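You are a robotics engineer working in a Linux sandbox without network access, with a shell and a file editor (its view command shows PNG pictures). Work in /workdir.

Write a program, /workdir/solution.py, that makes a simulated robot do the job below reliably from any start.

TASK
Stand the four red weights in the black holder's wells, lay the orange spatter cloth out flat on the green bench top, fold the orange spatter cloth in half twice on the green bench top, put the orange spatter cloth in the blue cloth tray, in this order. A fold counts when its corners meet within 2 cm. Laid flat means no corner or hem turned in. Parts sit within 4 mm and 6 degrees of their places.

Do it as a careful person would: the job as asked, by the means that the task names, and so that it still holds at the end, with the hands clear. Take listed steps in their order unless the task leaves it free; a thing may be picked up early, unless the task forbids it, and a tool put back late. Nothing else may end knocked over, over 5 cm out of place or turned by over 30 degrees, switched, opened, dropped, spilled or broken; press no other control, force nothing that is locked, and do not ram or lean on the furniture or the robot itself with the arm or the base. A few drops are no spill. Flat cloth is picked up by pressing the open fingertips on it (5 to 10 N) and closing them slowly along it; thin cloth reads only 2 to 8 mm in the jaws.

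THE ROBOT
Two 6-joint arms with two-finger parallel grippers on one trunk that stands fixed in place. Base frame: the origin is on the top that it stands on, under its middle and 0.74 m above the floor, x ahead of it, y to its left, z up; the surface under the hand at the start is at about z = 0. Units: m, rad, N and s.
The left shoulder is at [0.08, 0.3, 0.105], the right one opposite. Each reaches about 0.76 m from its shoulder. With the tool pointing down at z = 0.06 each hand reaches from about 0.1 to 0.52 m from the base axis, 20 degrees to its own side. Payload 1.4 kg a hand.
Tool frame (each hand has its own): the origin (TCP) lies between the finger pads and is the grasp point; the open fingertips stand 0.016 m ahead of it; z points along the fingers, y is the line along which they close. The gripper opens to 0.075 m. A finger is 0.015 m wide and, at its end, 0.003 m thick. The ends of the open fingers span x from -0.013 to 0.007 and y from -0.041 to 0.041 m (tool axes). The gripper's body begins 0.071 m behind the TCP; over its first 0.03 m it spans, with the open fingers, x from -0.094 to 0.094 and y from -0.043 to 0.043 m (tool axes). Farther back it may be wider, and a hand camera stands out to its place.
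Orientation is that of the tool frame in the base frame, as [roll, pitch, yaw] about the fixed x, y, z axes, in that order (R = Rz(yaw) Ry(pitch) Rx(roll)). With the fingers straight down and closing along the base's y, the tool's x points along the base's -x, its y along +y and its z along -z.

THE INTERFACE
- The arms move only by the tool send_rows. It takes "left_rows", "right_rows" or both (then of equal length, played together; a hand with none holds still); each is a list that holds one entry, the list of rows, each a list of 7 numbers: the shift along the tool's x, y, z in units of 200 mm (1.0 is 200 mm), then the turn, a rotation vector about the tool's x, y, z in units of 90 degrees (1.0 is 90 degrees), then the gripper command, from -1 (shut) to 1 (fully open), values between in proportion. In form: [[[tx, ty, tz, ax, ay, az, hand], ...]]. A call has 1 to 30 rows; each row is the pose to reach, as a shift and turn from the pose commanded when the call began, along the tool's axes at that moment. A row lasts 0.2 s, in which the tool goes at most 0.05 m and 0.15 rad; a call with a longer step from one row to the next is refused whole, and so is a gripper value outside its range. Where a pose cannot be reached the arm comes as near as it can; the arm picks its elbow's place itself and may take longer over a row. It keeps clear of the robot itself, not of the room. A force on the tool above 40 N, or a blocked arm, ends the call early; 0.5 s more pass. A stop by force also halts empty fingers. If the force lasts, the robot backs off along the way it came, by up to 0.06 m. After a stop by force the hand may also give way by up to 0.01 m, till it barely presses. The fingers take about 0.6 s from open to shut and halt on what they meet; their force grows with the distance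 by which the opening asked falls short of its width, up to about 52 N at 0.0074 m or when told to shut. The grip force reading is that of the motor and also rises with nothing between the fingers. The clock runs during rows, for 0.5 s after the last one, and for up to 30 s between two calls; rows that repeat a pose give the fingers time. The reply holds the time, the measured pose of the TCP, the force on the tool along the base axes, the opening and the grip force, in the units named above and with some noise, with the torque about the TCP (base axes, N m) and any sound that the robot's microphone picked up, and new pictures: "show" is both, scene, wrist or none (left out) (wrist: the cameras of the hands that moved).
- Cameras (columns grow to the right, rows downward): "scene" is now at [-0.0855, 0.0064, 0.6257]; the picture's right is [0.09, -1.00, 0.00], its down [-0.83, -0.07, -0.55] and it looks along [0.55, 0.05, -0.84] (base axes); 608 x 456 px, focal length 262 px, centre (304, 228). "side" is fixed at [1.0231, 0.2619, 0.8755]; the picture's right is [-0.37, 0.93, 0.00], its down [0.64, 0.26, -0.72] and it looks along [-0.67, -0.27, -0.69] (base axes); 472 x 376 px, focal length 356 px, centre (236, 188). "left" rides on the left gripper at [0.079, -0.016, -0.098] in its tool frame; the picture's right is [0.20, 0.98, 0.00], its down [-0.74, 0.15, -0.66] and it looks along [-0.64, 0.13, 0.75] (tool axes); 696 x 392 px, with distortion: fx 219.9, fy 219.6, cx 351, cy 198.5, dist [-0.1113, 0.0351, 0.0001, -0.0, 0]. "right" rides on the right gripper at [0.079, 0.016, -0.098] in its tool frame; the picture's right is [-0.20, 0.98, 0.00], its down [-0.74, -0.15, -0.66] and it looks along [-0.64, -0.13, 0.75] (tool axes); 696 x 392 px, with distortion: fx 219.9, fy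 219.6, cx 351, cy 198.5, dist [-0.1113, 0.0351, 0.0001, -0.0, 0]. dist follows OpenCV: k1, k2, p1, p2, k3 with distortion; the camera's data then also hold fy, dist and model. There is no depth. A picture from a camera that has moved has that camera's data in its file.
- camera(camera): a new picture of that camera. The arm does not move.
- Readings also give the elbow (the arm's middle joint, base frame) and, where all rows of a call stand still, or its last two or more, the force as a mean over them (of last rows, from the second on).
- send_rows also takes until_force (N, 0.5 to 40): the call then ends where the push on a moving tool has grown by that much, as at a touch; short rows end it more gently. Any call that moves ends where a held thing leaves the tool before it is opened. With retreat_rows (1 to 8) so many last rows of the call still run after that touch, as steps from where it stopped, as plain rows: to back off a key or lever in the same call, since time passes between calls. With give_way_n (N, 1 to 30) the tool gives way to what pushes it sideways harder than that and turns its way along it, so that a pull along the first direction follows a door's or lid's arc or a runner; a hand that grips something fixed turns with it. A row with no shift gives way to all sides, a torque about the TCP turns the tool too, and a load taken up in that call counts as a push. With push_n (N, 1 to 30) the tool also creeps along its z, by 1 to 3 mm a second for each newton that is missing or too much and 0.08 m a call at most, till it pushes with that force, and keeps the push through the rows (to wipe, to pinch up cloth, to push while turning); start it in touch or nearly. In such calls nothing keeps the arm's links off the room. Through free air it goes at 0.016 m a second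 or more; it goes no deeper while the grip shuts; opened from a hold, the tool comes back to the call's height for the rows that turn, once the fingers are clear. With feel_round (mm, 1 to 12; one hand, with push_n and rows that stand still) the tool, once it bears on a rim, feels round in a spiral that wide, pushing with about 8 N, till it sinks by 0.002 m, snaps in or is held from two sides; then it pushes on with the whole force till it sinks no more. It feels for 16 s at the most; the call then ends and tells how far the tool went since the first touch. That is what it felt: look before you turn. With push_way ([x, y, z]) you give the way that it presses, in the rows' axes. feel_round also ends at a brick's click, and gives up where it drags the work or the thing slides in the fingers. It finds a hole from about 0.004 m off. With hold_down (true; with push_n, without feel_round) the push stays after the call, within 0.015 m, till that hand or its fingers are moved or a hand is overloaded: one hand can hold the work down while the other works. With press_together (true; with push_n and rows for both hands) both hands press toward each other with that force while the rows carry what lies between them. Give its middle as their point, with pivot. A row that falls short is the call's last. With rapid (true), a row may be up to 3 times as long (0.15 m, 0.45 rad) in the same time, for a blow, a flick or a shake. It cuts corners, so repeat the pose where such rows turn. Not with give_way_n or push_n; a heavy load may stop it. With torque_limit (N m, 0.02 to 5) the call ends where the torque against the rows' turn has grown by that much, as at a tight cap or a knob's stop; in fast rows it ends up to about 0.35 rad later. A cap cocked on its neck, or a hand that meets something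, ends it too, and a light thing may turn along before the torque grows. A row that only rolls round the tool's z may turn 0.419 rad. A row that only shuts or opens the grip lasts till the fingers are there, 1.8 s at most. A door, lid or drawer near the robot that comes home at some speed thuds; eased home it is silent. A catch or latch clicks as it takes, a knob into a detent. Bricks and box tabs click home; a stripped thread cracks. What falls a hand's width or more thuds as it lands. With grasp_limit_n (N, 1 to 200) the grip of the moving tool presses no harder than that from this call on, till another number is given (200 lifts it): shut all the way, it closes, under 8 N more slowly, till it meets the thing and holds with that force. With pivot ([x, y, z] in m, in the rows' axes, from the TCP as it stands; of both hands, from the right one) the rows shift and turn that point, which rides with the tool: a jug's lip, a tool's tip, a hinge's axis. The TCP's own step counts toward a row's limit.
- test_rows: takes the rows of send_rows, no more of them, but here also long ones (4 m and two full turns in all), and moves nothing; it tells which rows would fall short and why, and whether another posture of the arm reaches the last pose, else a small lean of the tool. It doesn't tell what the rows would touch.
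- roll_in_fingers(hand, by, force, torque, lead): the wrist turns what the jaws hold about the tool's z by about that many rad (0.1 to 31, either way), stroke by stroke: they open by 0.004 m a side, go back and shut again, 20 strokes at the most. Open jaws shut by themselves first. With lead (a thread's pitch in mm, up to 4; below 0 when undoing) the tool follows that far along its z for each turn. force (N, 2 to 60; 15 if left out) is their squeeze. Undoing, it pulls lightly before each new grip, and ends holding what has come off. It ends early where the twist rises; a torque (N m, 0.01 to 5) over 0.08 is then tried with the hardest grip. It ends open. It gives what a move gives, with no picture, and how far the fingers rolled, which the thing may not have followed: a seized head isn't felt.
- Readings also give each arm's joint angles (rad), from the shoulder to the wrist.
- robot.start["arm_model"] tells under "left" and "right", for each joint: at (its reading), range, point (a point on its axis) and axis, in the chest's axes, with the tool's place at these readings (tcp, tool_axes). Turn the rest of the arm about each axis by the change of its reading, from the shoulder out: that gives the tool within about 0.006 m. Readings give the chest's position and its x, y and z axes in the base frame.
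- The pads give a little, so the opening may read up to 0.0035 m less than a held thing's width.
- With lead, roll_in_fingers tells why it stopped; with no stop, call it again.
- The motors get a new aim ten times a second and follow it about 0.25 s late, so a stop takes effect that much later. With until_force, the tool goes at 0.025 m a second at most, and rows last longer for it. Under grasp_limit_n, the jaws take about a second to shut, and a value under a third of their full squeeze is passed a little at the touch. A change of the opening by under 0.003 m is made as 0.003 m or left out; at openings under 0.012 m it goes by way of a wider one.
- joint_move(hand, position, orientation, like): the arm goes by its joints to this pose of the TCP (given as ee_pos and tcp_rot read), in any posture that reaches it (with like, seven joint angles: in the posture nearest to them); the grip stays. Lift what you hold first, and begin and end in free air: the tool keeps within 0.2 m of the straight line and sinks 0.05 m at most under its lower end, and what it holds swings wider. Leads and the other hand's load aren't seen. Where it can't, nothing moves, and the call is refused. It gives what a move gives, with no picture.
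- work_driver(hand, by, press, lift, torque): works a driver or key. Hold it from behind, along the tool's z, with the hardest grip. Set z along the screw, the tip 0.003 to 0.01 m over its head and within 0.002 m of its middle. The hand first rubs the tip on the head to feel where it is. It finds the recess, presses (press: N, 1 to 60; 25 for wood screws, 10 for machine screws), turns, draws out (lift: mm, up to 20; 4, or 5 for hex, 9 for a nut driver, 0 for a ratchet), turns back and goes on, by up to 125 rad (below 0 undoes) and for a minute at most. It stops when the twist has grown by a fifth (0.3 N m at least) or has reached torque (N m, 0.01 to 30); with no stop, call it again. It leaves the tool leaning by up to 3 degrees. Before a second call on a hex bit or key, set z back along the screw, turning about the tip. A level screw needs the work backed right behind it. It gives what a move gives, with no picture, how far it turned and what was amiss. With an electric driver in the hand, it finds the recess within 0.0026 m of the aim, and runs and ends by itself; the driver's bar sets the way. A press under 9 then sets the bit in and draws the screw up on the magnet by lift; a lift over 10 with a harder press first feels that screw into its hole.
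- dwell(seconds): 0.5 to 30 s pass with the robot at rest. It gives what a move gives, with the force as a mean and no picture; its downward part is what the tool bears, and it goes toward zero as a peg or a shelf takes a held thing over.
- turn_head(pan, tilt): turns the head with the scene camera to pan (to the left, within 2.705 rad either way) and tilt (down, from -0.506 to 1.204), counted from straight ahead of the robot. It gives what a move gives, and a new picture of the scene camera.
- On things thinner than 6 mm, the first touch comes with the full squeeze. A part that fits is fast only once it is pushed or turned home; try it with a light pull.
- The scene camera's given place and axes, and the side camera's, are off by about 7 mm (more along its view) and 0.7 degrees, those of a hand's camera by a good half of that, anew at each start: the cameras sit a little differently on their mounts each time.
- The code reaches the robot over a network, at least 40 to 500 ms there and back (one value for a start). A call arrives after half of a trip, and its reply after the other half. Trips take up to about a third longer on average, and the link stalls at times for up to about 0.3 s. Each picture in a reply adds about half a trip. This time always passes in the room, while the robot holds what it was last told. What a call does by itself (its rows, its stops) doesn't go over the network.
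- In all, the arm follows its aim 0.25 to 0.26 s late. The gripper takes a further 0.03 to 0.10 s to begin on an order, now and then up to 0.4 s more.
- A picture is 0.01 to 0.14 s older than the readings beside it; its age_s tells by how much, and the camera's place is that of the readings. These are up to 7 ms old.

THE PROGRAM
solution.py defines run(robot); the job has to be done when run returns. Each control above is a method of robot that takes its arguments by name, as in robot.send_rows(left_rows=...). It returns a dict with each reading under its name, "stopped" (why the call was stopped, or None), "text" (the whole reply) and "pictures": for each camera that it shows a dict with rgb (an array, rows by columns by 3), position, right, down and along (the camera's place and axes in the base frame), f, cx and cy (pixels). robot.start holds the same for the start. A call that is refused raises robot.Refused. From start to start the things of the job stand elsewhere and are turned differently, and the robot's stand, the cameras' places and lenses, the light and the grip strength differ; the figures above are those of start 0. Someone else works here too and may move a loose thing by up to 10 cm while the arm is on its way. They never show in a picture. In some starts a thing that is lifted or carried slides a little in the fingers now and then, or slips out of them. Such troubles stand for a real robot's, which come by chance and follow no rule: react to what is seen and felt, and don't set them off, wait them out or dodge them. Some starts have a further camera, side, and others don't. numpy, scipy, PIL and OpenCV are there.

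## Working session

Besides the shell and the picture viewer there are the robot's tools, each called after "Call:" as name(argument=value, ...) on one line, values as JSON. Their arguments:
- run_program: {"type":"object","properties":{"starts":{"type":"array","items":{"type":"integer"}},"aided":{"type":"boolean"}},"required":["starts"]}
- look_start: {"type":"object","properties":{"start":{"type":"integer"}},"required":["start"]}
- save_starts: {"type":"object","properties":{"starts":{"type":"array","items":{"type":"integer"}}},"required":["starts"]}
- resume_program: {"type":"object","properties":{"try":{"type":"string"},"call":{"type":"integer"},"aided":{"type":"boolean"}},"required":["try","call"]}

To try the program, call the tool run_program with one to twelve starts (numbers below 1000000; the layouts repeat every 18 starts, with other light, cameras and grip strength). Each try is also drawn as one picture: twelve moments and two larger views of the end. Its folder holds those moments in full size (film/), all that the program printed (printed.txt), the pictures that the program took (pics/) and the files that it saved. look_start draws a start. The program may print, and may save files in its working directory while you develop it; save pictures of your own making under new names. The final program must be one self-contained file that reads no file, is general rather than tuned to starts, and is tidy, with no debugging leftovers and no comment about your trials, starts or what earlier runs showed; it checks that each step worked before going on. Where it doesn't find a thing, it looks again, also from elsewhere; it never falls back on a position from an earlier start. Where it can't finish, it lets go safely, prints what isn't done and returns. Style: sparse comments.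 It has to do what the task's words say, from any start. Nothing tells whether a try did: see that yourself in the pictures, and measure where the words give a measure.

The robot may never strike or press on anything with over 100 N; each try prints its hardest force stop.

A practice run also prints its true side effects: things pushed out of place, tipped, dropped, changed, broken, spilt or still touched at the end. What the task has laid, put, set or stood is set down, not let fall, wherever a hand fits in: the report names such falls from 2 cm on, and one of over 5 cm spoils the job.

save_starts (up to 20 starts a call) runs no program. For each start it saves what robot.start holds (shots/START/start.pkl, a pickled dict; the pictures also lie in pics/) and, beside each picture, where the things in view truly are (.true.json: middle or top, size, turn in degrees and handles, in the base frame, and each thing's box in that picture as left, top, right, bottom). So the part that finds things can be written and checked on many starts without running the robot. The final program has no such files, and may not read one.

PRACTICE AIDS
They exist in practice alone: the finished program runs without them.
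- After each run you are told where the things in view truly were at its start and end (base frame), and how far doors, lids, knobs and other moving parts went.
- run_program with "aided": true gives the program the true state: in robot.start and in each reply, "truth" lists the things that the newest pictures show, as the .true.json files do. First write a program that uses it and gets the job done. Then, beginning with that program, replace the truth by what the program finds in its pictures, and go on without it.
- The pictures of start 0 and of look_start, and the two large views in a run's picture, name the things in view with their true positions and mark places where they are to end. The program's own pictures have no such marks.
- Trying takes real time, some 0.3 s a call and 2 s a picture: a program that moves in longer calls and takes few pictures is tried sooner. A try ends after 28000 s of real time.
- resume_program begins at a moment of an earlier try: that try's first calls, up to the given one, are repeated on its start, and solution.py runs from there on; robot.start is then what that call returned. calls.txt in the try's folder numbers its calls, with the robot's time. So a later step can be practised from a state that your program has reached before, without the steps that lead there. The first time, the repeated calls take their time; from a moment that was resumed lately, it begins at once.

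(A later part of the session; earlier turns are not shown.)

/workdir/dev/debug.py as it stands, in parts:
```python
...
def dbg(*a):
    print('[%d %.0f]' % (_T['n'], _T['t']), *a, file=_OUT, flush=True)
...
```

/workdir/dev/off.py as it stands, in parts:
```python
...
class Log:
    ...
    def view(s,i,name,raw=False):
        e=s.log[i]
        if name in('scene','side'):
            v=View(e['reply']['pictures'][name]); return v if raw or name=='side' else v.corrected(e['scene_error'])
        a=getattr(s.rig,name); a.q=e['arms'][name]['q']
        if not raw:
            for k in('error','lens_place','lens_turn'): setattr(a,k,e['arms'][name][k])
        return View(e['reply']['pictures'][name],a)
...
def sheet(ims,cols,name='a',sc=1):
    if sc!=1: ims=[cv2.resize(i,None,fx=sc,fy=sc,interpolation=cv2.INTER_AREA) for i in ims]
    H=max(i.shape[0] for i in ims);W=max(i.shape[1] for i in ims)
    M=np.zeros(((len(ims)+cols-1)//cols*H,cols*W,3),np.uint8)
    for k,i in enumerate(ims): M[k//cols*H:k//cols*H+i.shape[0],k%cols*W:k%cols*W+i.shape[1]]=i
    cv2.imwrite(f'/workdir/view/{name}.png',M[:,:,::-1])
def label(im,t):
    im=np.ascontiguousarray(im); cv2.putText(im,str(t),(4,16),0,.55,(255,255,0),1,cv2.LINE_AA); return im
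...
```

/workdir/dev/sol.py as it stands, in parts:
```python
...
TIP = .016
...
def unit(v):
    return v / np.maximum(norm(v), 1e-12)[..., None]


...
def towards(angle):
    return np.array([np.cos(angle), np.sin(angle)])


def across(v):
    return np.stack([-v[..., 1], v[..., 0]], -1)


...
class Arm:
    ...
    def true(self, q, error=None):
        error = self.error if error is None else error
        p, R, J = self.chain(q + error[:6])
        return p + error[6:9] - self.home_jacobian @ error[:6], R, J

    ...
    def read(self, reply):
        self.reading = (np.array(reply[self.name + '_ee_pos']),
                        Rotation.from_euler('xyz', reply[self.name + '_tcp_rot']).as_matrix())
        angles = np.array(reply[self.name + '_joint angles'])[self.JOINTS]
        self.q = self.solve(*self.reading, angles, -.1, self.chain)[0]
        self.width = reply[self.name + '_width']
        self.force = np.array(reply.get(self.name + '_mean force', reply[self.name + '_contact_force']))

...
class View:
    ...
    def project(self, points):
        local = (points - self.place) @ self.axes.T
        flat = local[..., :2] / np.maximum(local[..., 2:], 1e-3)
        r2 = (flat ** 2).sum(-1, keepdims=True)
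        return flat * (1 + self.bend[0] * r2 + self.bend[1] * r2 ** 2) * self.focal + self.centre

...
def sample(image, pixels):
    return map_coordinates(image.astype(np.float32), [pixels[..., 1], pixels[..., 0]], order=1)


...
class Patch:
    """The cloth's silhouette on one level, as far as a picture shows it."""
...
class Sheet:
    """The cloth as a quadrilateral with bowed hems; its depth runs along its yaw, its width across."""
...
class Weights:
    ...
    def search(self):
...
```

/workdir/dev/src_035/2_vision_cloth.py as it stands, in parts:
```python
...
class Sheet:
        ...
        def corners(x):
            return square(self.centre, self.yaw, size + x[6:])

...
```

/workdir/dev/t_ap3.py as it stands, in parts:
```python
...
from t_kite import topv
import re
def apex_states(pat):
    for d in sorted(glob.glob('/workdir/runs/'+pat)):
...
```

View /workdir/view/a.png

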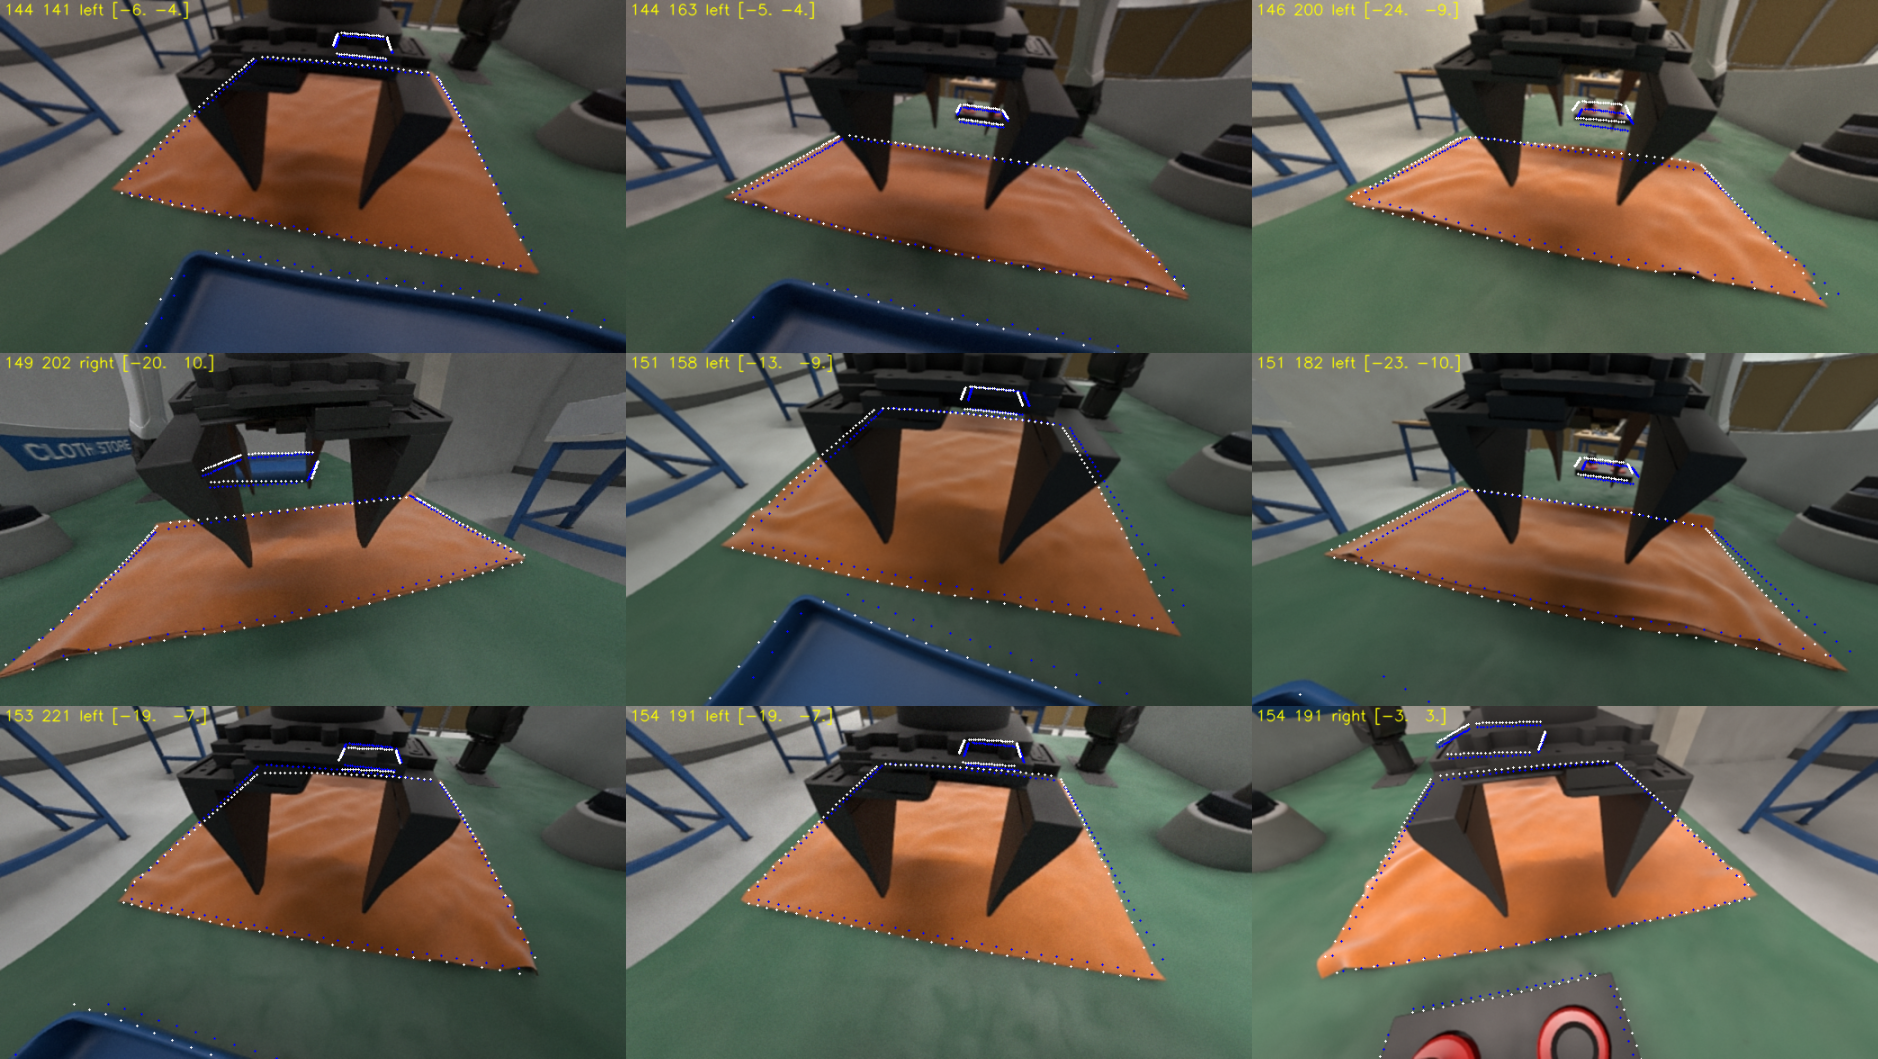

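```bash
cd /workdir/dev; cat > t_tips.py <<'EOF'
from off import *
def pressed(pattern):
    for d in sorted(glob.glob('/workdir/runs/'+pattern)):
        L=Log(d)
        for i,e in enumerate(L.log):
            if e.get('tag')=='pressed' and 'scene' in e['reply'].get('pictures',{}):
                v=L.view(i,'scene'); P={}
                for a in L.rig.arms:
                    a.error=e['arms'][a.name]['error']; a.q=e['arms'][a.name]['q']; P[a.name]=a.pose
                yield d,L,i,e,v,P
if __name__=='__main__':
    ims=[]
    for d,L,i,e,v,P in pressed(sys.argv[1]):
        for a,(p,R) in P.items():
            tips=np.array([[x,y,TIP] for y in(-.0385,.0385) for x in(-.005,.0065)])@R.T+p
            u=v.project(tips); c=u[np.argsort(tips[:,0])[:2]].mean(0); k=6; S=200
            M=np.array([[k,0,S/2-k*c[0]],[0,k,S*.65-k*c[1]]]); im=cv2.warpAffine(v.rgb,M,(S,S),flags=cv2.INTER_CUBIC)
            im=np.clip(im*(170/max(np.percentile(im[...,0],80),60)),0,255).astype(np.uint8)
            for q in u*k+M[:,2]: cv2.circle(im,tuple(q.astype(int)),2,(0,255,255),-1)
            ims.append(label(im,'%s %d %s'%(d[-3:],e['n'],a[0])))
    sheet(ims,10)
EOF
python3 t_tips.py '050*'
```

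```text
Traceback (most recent call last):
  File "/workdir/dev/t_tips.py", line 21, in <module>
    sheet(ims,10)
    ~~~~~^^^^^^^^
  File "/workdir/dev/off.py", line 31, in sheet
    H=max(i.shape[0] for i in ims);W=max(i.shape[1] for i in ims)
ValueError: max() iterable argument is empty
```

View /workdir/view/a.png

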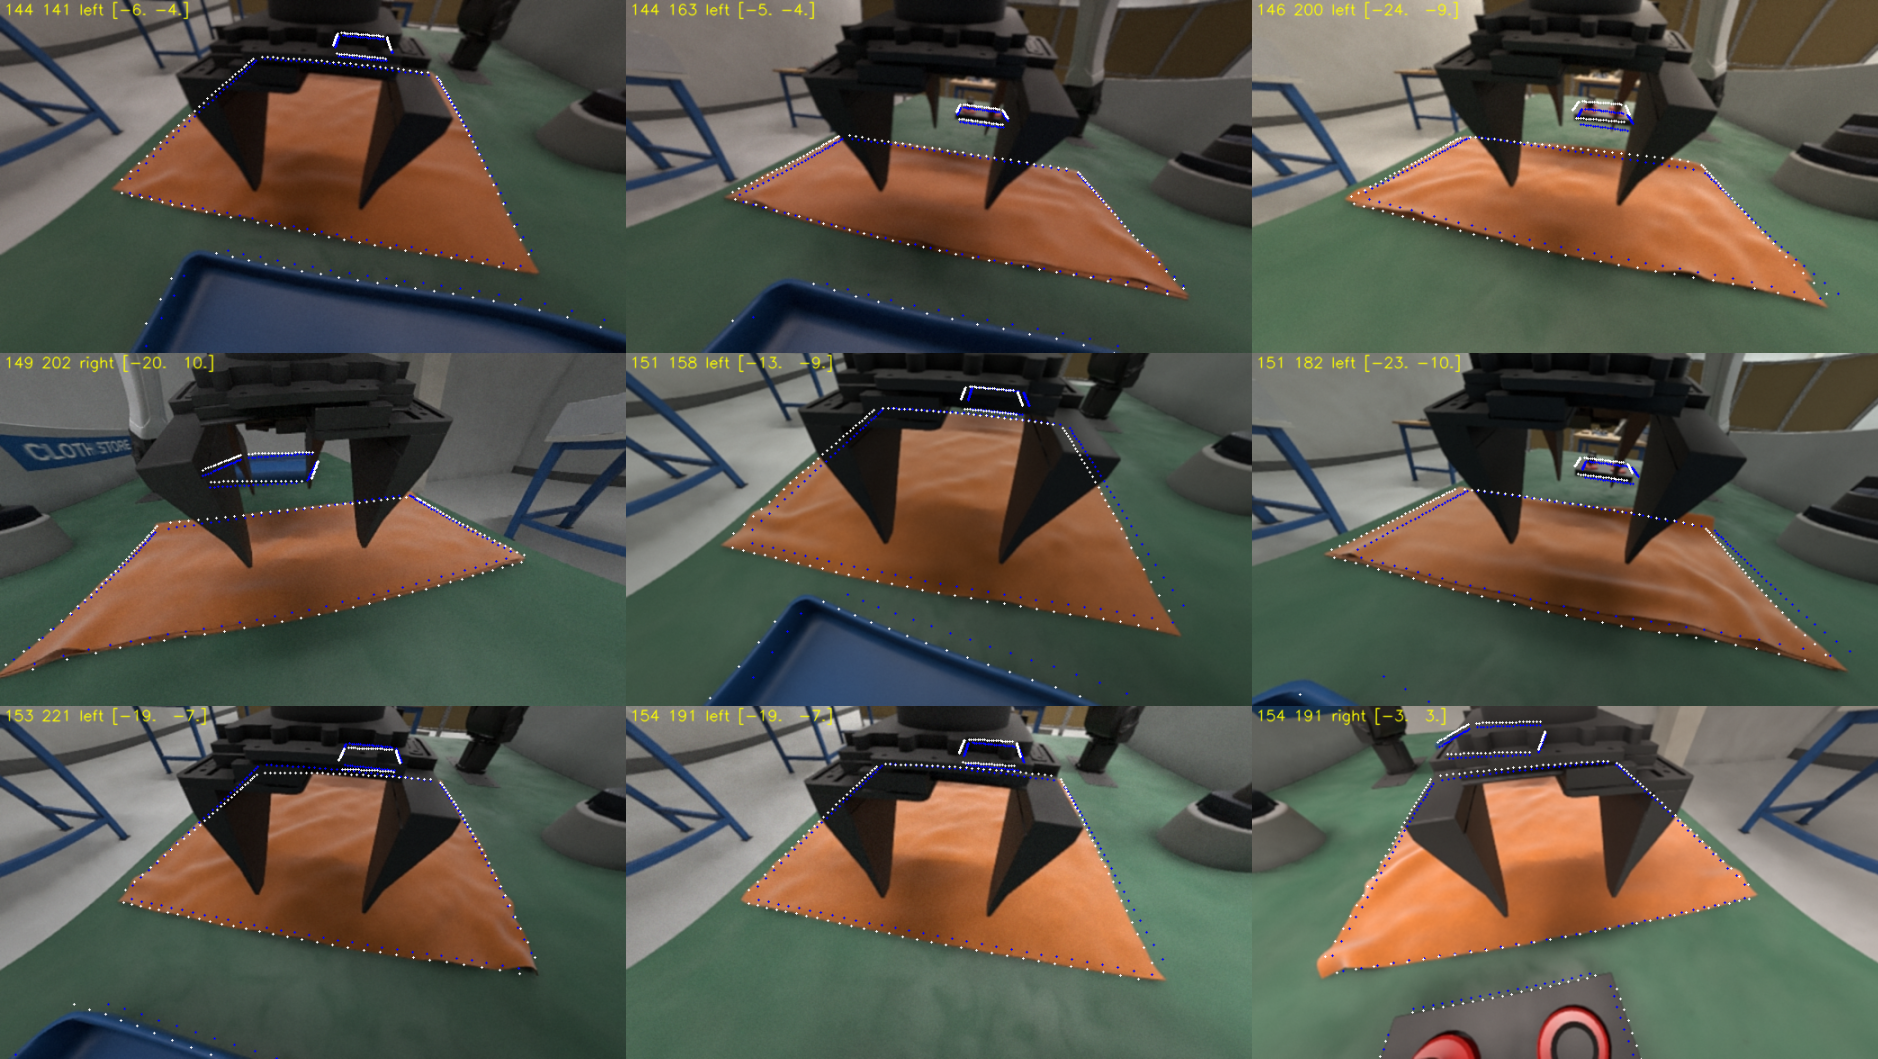

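```bash
cd /workdir/dev; cat debug.py; sed -i "s/e.get('tag')=='pressed'/'pressed' in e.get('tag','')/" t_tips.py; python3 t_tips.py '050*'
```

```text
# ================================================================ development only
import pickle as _pk, time as _tm, traceback as _tb
_LOG = []; _OUT = open('dbg.txt', 'w'); _T = {'t': 0., 'truth': None, 'n': 0}
np.set_printoptions(suppress=True, linewidth=200, precision=4)
def dbg(*a):
    print('[%d %.0f]' % (_T['n'], _T['t']), *a, file=_OUT, flush=True)
def truth(word):
    return [t for t in (_T['truth'] or []) if word in t['name']]
def tcloth():
    t = truth('spatter')
    return (np.array(t[0]['own_corners']), t[0]['lies_open']) if t else (None, None)
_call = Rig.call
def _logged(self, name, **kw):
    r = _call(self, name, **kw)
    _T['n'] += 1; _T['t'] = r.get('t', _T['t'])
    if r.get('truth'): _T['truth'] = r['truth']
    st = {a.name: dict(q=a.q, goal_q=a.goal_q, error=a.error, lens_place=a.lens_place, lens_turn=a.lens_turn, way=a.way, aim=a.aim, jaw=a.jaw, press=a.press) for a in self.arms}
    _LOG.append(dict(n=_T['n'], name=name, kw={k: v for k, v in kw.items() if not k.endswith('_rows')}, reply=r, arms=st, scene_error=self.scene_error, wall=_tm.time()))
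    if r.get('stopped'): dbg('STOPPED', r['stopped'])
    for k in r:
        if 'out of reach' in k: dbg('REACH', k[:5], r[k])
    txt = r.get('text', '')
    for line in txt.split('\n'):
        if name not in ('camera', 'test_rows') and not line.startswith(('t:', 'left', 'right', 'chest', 'head', 'stopped')): dbg('TEXT', line)
    return r
Rig.call = _logged
def save_log(robot):
    _pk.dump(dict(start=robot.start, log=_LOG), open('log.pkl', 'wb'))
def guarded(f):
    def g(robot):
        _T['truth'] = robot.start.get('truth'); t0 = _tm.time()
        try:
            f(robot)
        except Exception:
            dbg(_tb.format_exc()); print(_tb.format_exc()[-400:])
        finally:
            dbg('real', round(_tm.time() - t0)); save_log(robot)
    return g
_BENCH = []
_binit = Bench.__init__
def _bi(self, rig): _binit(self, rig); _BENCH.append(self)
Bench.__init__ = _bi
_save = save_log
def save_log(robot):
    b = _BENCH[-1] if _BENCH else None
    extra = dict(holder=b.holder, tray=b.tray) if b else {}
    _pk.dump(dict(start=globals().get('_START', robot.start), log=_LOG, **extra), open('log.pkl', 'wb'))

_play = Rig.play
def _played(self, tracks, *a):
    try: _play(self, tracks, *a)
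    finally:
        _LOG[-1]['after'] = {a.name: dict(q=a.q, goal_q=a.goal_q, error=a.error, lens_place=a.lens_place, lens_turn=a.lens_turn, way=a.way, aim=a.aim, jaw=a.jaw, press=a.press) for a in self.arms}
    for a in tracks:
        if norm(a.pose[0] - a.goal[0]) > .014: dbg('SHORT', a.name, 'goal', a.goal[0], 'is', a.pose[0])
Rig.play = _played
def tag(t):
    _LOG[-1]['tag'] = '%d %s' % (_T['n'], t)
def snap(rig, t, cams=('scene',)):
    if not globals().get('SNAP', True): return
    views = rig.views
    for cam in cams:
        if cam == 'side' and 'side' not in globals().get('_START', rig.robot.start)['pictures']: continue
        rig.call('camera', camera=cam); tag(t)
    rig.views = views
    c, o = tcloth()
    if c is not None: dbg('   true', t, np.round(c, 3).tolist(), o)
def after(cls, name, f):
    g = getattr(cls, name)
    def h(self, *a, **k):
        r = g(self, *a, **k); f(self, r, *a, **k); return r
    setattr(cls, name, h)
def before(cls, name, f):
    g = getattr(cls, name)
    def h(self, *a, **k):
        f(self, *a, **k); return g(self, *a, **k)
    setattr(cls, name, h)
```

View /workdir/view/a.png

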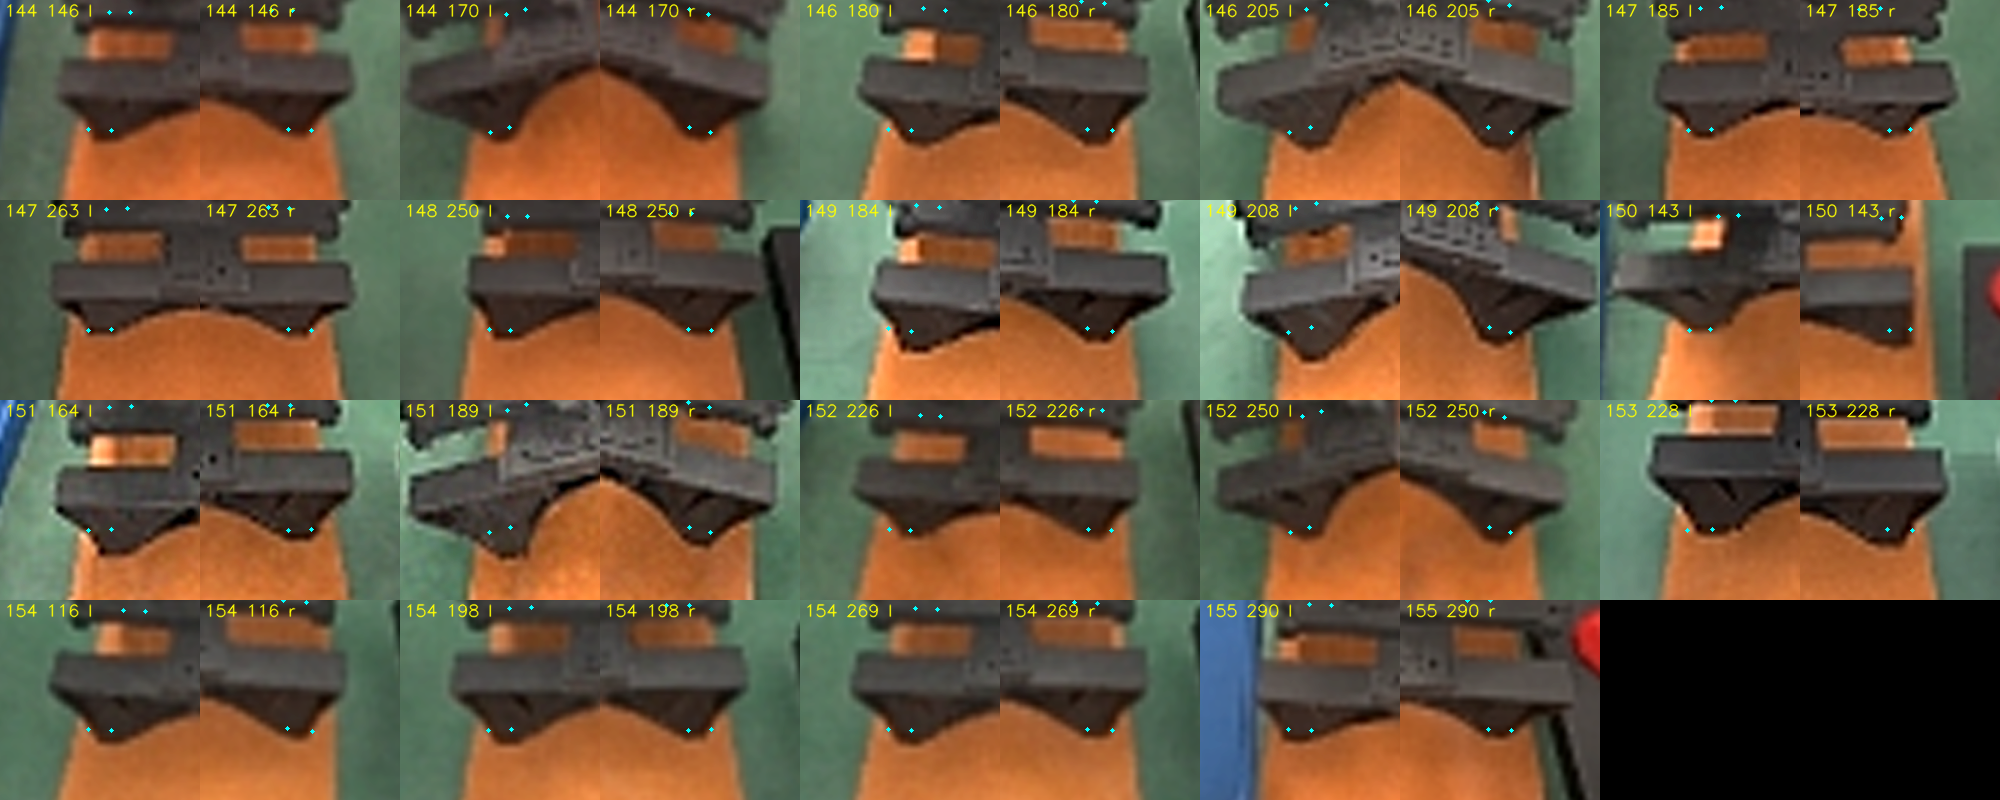

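```bash
cd /workdir/dev; cat > t_tips2.py <<'EOF'
from t_tips import *
def toe_in(view, expected, way):
    ahead, aside = np.arange(-.036, .03, .001), np.arange(-.024, .025, .002)
    points = expected + ahead[None, :, None] * way + aside[:, None, None] * across(way)
    pixels = view.project(np.concatenate([points, np.full(points.shape[:2] + (1,), .002)], -1))
    red, cloth, bench = (sample(image, pixels) for image in (view.rgb[..., 0], view.masks['orange'], view.masks['green']))
    if cloth[:, :8].mean() < .3: return None
    level = (np.median(red[cloth > .9]) + np.percentile(red, 15)) / 2
    first = np.clip((red < level).argmax(1), 6, len(ahead) - 9)
    lines = np.arange(len(aside))
    good = (cloth[lines, first - 6] > .5) & (cloth[lines, first + 8] + bench[lines, first + 8] < .5) & (red[lines, first] < level)
    a, b = red[lines, first - 1], red[lines, first]
    reach = np.where(good, ahead[first] - .001 * np.clip((level - b) / np.maximum(a - b, 1e-3), 0, 1), 1.)
    tip = np.convolve(reach, np.ones(3) / 3, 'valid').min()
    if tip > .02: return None
    return tip * way + aside[reach < tip + .003].mean() * across(way)
if __name__=='__main__':
  rows=[]
  for pat in sys.argv[1:]:
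    for d,L,i,e,v,P in pressed(pat):
        i0=max(k for k in range(i) if 'extra' in L.log[k]); i1=[k for k in range(i,len(L.log)) if 'extra' in L.log[k]]
        if not i1: continue
        tc=lambda k:np.array([t for t in L.log[k]['reply']['truth'] if 'spatter' in t['name']][0]['own_corners'])
        C0,C1=tc(i0),tc(i1[0]); v0=L.view(i0,'scene'); s=Sheet(v0,Patch(v0)); way=towards(s.yaw)
        near=np.argsort(C0[:,0])[:2]; far=np.argsort(C0[:,0])[2:]; near=near[np.argsort(-C0[near,1])]; far=far[np.argsort(-C0[far,1])]
        two=s.widths.mean()<.3; out=[]; dr=[]
        for a,(p,R) in P.items():
            c=(p+R@[.001-.006*np.clip(R[2,0]/.08,-1,1),0,TIP])[:2]; w=unit(R[:2,1])*np.sign(R[0,1])
            m=toe_in(v,c-.0405*w,w)
            if m is None: out.append(np.nan); dr.append(None); continue
            mid=(s.corners[2:] if a=='left' else s.corners[:2]).mean(0)
            out.append(2000*(c+m-mid)@way); dr.append(np.round(1000*m).astype(int).tolist())
        E=np.round(1000*(C1[near]-C1[far])[:,:2]).astype(int)
        err=np.round(1000*(s.centre-C0[:,:2].mean(0)),1) if not two else ''
        print(d[-14:-9]+d[-3:],e['n'],'F2' if two else 'F1','predicted',np.round(out),'end',E.tolist(),'drift',dr,err)
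        if not two: rows+=list(zip(out,E[:,0]))
  r=np.array(rows); r=r[np.isfinite(r).all(1)]; dd=r[:,1]-r[:,0]; print(np.median(dd),1.48*np.median(np.abs(dd-np.median(dd))),dd.std())
EOF
python3 t_tips2.py '050*' '04[1-6]*'
```

```text
s/050144 146 F1 predicted [-2. -1.] end [[2, -1], [3, -4]] drift [[-5, -6], [-1, 5]] [-1.9 -0.2]
s/050144 170 F2 predicted [-1.  5.] end [[-5, -6], [-1, -1]] drift [[-3, -2], [-1, 8]] 
s/050146 180 F1 predicted [-5. -5.] end [[-19, 10], [2, 11]] drift [[-10, -13], [-5, 5]] [-1.1 -1. ]
s/050146 205 F2 predicted [ 32. -15.] end [[-25, 120], [61, -115]] drift [[-9, -11], [-11, -7]] 
s/050147 185 F1 predicted [  1. -20.] end [[8, -12], [-11, -12]] drift [[-4, -6], [-3, 4]] [-1.1 -0.5]
s/050147 263 F1 predicted [2. 4.] end [[8, 2], [-2, -8]] drift [[-2, -5], [-2, 5]] [-1.  -0.8]
s/050148 250 F1 predicted [2. 1.] end [[1, 2], [2, 2]] drift [[-5, -7], [-2, 2]] [-0.7 -3.7]
s/050149 184 F1 predicted [-11.  -4.] end [[1, -2], [0, -3]] drift [[-10, -9], [-5, 5]] [-1.7  0.5]
s/050149 208 F2 predicted [ 2. 28.] end [[33, 23], [32, 19]] drift [[-13, -12], [-6, 6]] 
s/050150 143 F1 predicted [-2. -4.] end [[-15, 9], [-1, 6]] drift [[-2, -6], [-6, 8]] [-0.8 -2.2]
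s/050151 164 F1 predicted [-5.  6.] end [[0, -2], [3, -5]] drift [[-14, -11], [-4, 2]] [-0.2 -1.6]
s/050151 189 F2 predicted [23. 11.] end [[24, -26], [35, -27]] drift [[-14, -11], [-5, 6]] 
s/050152 226 F1 predicted [-2. -1.] end [[1, -10], [-3, -9]] drift [[-5, -12], [0, 9]] [-0.2 -1.6]
s/050152 250 F2 predicted [-7.  3.] end [[-3, 7], [-32, 33]] drift [[-3, -9], [-1, 6]] 
s/050153 228 F1 predicted [32. -4.] end [[28, -21], [1, -16]] drift [[-2, -9], [-5, 8]] [-0.8 -0.8]
s/050154 116 F1 predicted [18.  4.] end [[32, -2], [30, -4]] drift [[-9, -8], [-1, 7]] [ 3.7 -0.8]
s/050154 198 F1 predicted [21. -2.] end [[33, -12], [-4, -16]] drift [[-9, -8], [-2, 5]] [-1.7 -0.7]
s/050154 269 F1 predicted [16.  0.] end [[14, -6], [-3, -14]] drift [[-9, -9], [-1, 5]] [-0.7 -0.8]
s/050155 290 F1 predicted [-2.  2.] end [[2, -3], [0, -4]] drift [[-5, -1], [-3, 4]] [-3.4 -0.2]
s/041140 117 F1 predicted [-0. -0.] end [[0, -8], [2, -6]] drift [[-12, -15], [-5, 8]] [-2.3 -1.3]
s/041140 163 F1 predicted [  nan -148.] end [[-12, 9], [-33, 10]] drift [None, [3, 29]] [-102.6   -2.9]
s/043140 117 F1 predicted [-1.  1.] end [[0, -5], [2, -8]] drift [[-13, -12], [-4, 8]] [-2.2 -1.4]
s/043140 146 F2 predicted [-7. -5.] end [[-386, 12], [-373, 13]] drift [[-12, -8], [-6, 14]] 
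s/044140 117 F1 predicted [-1.  1.] end [[0, -8], [2, -6]] drift [[-13, -12], [-4, 8]] [-2.2 -1.4]
s/045140 144 F2 predicted [13. -8.] end [[-18, -15], [-1, -2]] drift [[-13, -9], [-3, 8]] 
2.1853138449203957 5.499840843971213 20.110989579572284
```

```bash
cd /workdir/dev; cat > t_tmp.py <<'EOF'
from off import *
for d,lo,hi in (('050_start144',192,203),('049_start140',167,190)):
  L=Log('/workdir/runs/'+d); a=L.rig.left
  for e in L.log:
    if lo<=e['n']<=hi and e['name']=='send_rows':
        st=e['arms']['left']; a.error=st['error']; a.q=st['q']; p,R=a.pose; g=a.true(e.get('after',e['arms'])['left']['goal_q'])[0]
        print(e['n'],e['reply']['t'],'tip',p+TIP*R[:,2],'z',R[:,2].round(2),'goal',g,'F',e['reply']['left_contact_force'],e['reply']['left_width'],[k for k in e['reply'] if 'sound' in k or 'heard' in k])
  print(np.degrees(a.error[:6]),a.error[6:])
EOF
python3 t_tmp.py; ls ../runs/050_start144/film; grep -h CAL ../runs/050*/dbg.txt | cut -d'[' -f5-
```

```text
192 556.9 tip [0.292  0.1135 0.06  ] z [-0.01 -0.   -1.  ] goal [0.2943 0.1139 0.076 ] F [-0.4, 0.4, 1.1] 0.0745 []
193 559.8 tip [0.2982 0.116  0.0058] z [-0.01 -0.01 -1.  ] goal [0.3015 0.1175 0.016 ] F [0.1, -2.0, 10.1] 0.0745 []
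194 561.3 tip [0.298  0.1163 0.0051] z [-0.01 -0.01 -1.  ] goal [0.3015 0.1175 0.016 ] F [0.3, -1.3, 16.7] 0.0745 []
195 564.6 tip [0.2975 0.1156 0.0067] z [-0.02 -0.01 -1.  ] goal [0.3015 0.1175 0.016 ] F [-0.2, -0.1, 4.4] 0.0289 []
196 566.4 tip [0.2972 0.1174 0.0049] z [-0.02 -0.   -1.  ] goal [0.3015 0.1175 0.016 ] F [-0.6, -1.7, 17.2] 0.0156 []
197 567.8 tip [0.297  0.1178 0.0048] z [-0.02 -0.   -1.  ] goal [0.3015 0.1175 0.016 ] F [-0.6, -0.7, 17.9] 0.014 []
198 570.0 tip [0.2991 0.1194 0.0206] z [-0.02  0.   -1.  ] goal [0.3015 0.1175 0.041 ] F [0.3, 0.2, -2.7] 0.0101 []
201 577.6 tip [0.2874 0.4111 0.0289] z [ 0.    0.05 -1.  ] goal [0.2875 0.4055 0.022 ] F [-0.5, -3.2, 23.6] 0.0086 []
202 581.8 tip [0.2863 0.4339 0.0627] z [ 0.   -0.02 -1.  ] goal [0.2869 0.4394 0.082 ] F [-1.4, -1.1, -2.2] 0.0749 []
203 586.5 tip [0.0962 0.5801 0.1203] z [ 0.03  0.2  -0.98] goal [0.0937 0.578  0.14  ] F [0.3, -1.4, -2.2] 0.0749 []
[-0.9794 -1.3097  0.3175  1.4758 -0.5688 -3.2244] [0.0018 0.0031 0.0035]
167 425.4 tip [0.3022 0.091  0.0631] z [ 0.   -0.01 -1.  ] goal [0.3046 0.0925 0.076 ] F [0.3, 0.0, 0.2] 0.075 []
168 427.9 tip [0.306  0.0994 0.0053] z [-0.02 -0.01 -1.  ] goal [0.3091 0.1    0.016 ] F [1.7, -0.1, 10.9] 0.0747 []
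169 429.1 tip [0.3059 0.0996 0.0043] z [-0.01 -0.01 -1.  ] goal [0.3091 0.1    0.016 ] F [2.3, -0.4, 17.0] 0.0747 []
170 432.4 tip [0.3046 0.0955 0.0061] z [-0.02 -0.04 -1.  ] goal [0.3091 0.1    0.016 ] F [0.1, -0.4, 5.0] 0.0163 []
171 434.0 tip [0.3051 0.0961 0.0039] z [-0.02 -0.03 -1.  ] goal [0.3091 0.1    0.016 ] F [0.4, -0.5, 16.7] 0.0163 []
172 435.6 tip [0.3051 0.0972 0.004 ] z [-0.01 -0.02 -1.  ] goal [0.3091 0.1    0.016 ] F [-0.3, -1.0, 18.5] 0.009 []
173 437.6 tip [0.3068 0.1021 0.0203] z [-0.01  0.01 -1.  ] goal [0.3091 0.1    0.041 ] F [-0.4, -0.4, -3.1] 0.0062 []
174 441.2 tip [0.2943 0.2502 0.0446] z [ 0.22  0.51 -0.84] goal [0.2924 0.2451 0.0632] F [1.7, -3.8, -0.3] 0.0062 []
178 444.4 tip [0.3398 0.3537 0.0137] z [ 0.22  0.52 -0.83] goal [0.3358 0.3461 0.0272] F [-0.2, -1.6, 3.2] 0.0062 []
182 447.5 tip [0.3457 0.3695 0.0072] z [ 0.01  0.04 -1.  ] goal [0.3434 0.3636 0.022 ] F [-2.8, -0.7, 6.2] 0.0062 []
186 450.9 tip [0.3503 0.3837 0.0063] z [-0.02 -0.04 -1.  ] goal [0.3568 0.3949 0.022 ] F [-2.9, -4.9, 7.1] 0.0747 []
190 453.6 tip [0.3562 0.3899 0.0626] z [-0.   -0.02 -1.  ] goal [0.3568 0.3949 0.082 ] F [0.0, -0.1, -2.2] 0.0747 []
[ 0.0028 -2.3728 -1.6721  4.9775  3.0688 -2.6298] [0.0039 0.005  0.0037]
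00_0s.png
01_43s.png
02_89s.png
03_138s.png
04_194s.png
05_274s.png
06_345s.png
07_406s.png
08_464s.png
09_494s.png
10_570s.png
11_589s.png
('left', [-1.0, -1.3, 0.3, 1.5, -0.6, -3.2]), ('right', [-0.8, -0.4, 1.0, -0.2, -1.8, 1.6])]
('left', [-0.7, -0.5, 0.0, 1.1, 0.5, 0.2]), ('right', [-0.6, -0.6, 1.3, 0.4, -2.0, 1.4])]
('left', [-2.4, -0.2, 0.1, 1.0, -3.1, -5.1]), ('right', [-0.5, -1.4, 0.7, 1.4, 1.1, 0.2])]
('left', [-1.1, -0.5, -0.4, -3.3, -2.5, -2.8]), ('right', [-0.0, -0.5, 0.8, 1.7, 0.8, -7.6])]
('left', [-0.6, -1.0, 0.1, -1.1, -0.0, -1.0]), ('right', [-1.1, -0.2, 0.7, 2.4, -1.9, 1.2])]
('left', [-2.2, -1.7, 0.3, 1.7, -2.3, -0.2]), ('right', [0.1, -1.3, -0.1, 4.4, 2.0, -1.7])]
('left', [-0.4, -0.7, 0.4, 1.9, -0.2, -1.3]), ('right', [-0.4, -2.0, 0.8, 1.2, 1.0, -1.5])]
('left', [-1.0, -2.5, -1.2, 5.1, 1.0, 1.0]), ('right', [-0.8, -1.1, 0.6, 6.0, -0.7, -1.3])]
('left', [-0.6, -0.6, 0.1, -3.4, 2.7, 4.8]), ('right', [-0.4, -1.3, 1.3, 1.3, -0.6, -0.6])]
('left', [-1.2, -1.3, 2.0, 1.5, -2.2, -2.3]), ('right', [-0.9, -1.6, 1.2, 0.3, -1.4, -0.3])]
('left', [-0.9, -0.0, 0.4, 2.8, -0.0, -3.8]), ('right', [-1.0, -1.0, 1.1, 0.1, -2.5, -0.3])]
('left', [-0.3, -1.3, -0.0, 1.1, 2.2, -3.0]), ('right', [-0.6, -0.6, 0.0, 4.4, 0.9, 0.2])]
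```

```bash
cd /workdir/dev; cat > t_flat.py <<'EOF'
from off import *
ims=[]; lo,hi=float(sys.argv[2]),float(sys.argv[3])
for d in sorted(glob.glob('/workdir/runs/'+sys.argv[1])):
    L=Log(d); txt=open(d+'/dbg.txt').read()
    for i,e in enumerate(L.log):
        if 'extra' not in e: continue
        v=L.view(i,'scene'); p=Patch(v); a=p.area/.41**2
        if not lo<a<hi or '[%d %.0f] > draw_back'%(e['n'],e['reply']['t']) in txt: continue
        C=np.array([t for t in e['reply']['truth'] if 'spatter' in t['name']][0]['own_corners']); y=p.points[:,1].mean()
        S=250; g=np.stack(np.broadcast_arrays(np.linspace(.63,.09,S)[:,None],np.linspace(y+.27,y-.27,S)[None],.002),-1)
        im=cv2.remap(v.rgb,v.project(g).astype(np.float32),None,cv2.INTER_CUBIC); im=np.clip(im*(120/max(np.median(im[...,1]),60)),0,255).astype(np.uint8)
        for c in C: cv2.circle(im,(int((y+.27-c[1])/.54*S),int((.63-c[0])/.54*S)),2,(255,255,255) if c[2]>.0025 else (0,0,255),-1)
        ims.append(label(im,'%s %d'%(d[-3:],e['n'])))
print(len(ims)); sheet(ims[:48],8)
EOF
python3 t_flat.py '050*' .7 1.1
```

```text
Traceback (most recent call last):
  File "/workdir/dev/t_flat.py", line 8, in <module>
    if not lo<a<hi or '[%d %.0f] > draw_back'%(e['n'],e['reply']['t']) in txt: continue
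                                                      ~~~~~~~~~~^^^^^
KeyError: 't'
```

View /workdir/view/a.png

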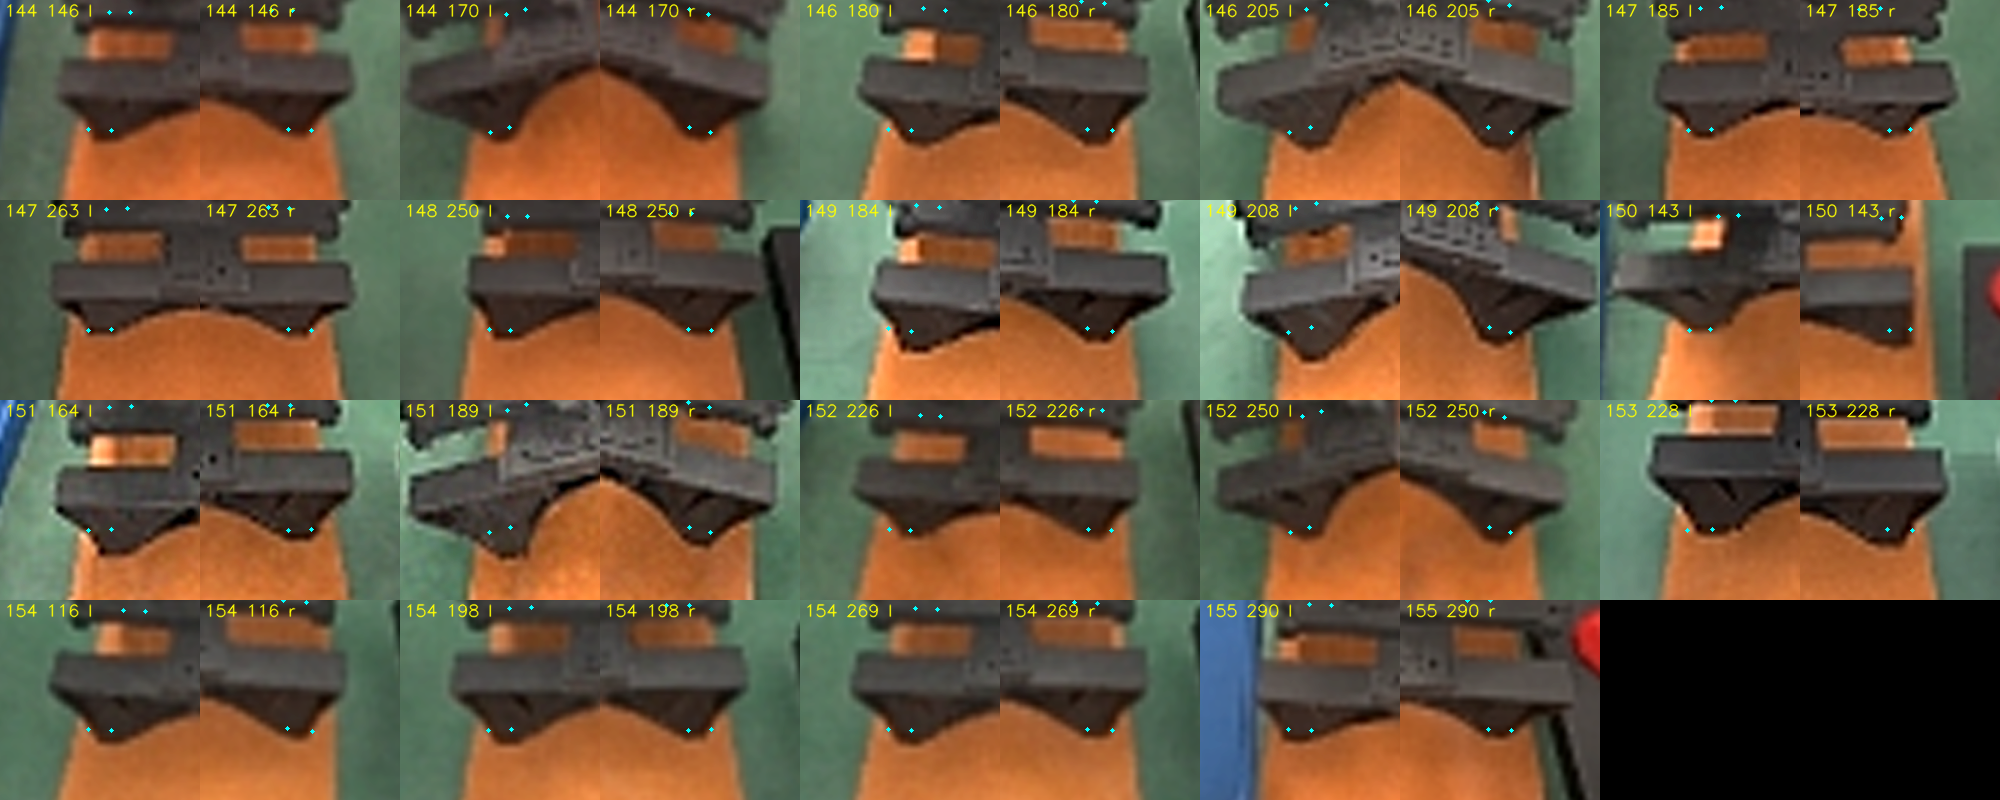

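```bash
cd /workdir/dev; python3 - <<'EOF'
s=open('t_flat.py').read()
s=s.replace("""'[%d %.0f] > draw_back'%(e['n'],e['reply']['t']) in txt""","""re.search(r'\\[%d \\d+\\] > draw_back'%e['n'],txt)""").replace("ims=[];","import re\nims=[];")
open('t_flat.py','w').write(s)
EOF
rm ../view/a.png; python3 t_flat.py '050*' .7 1.1
```

```text
36
```

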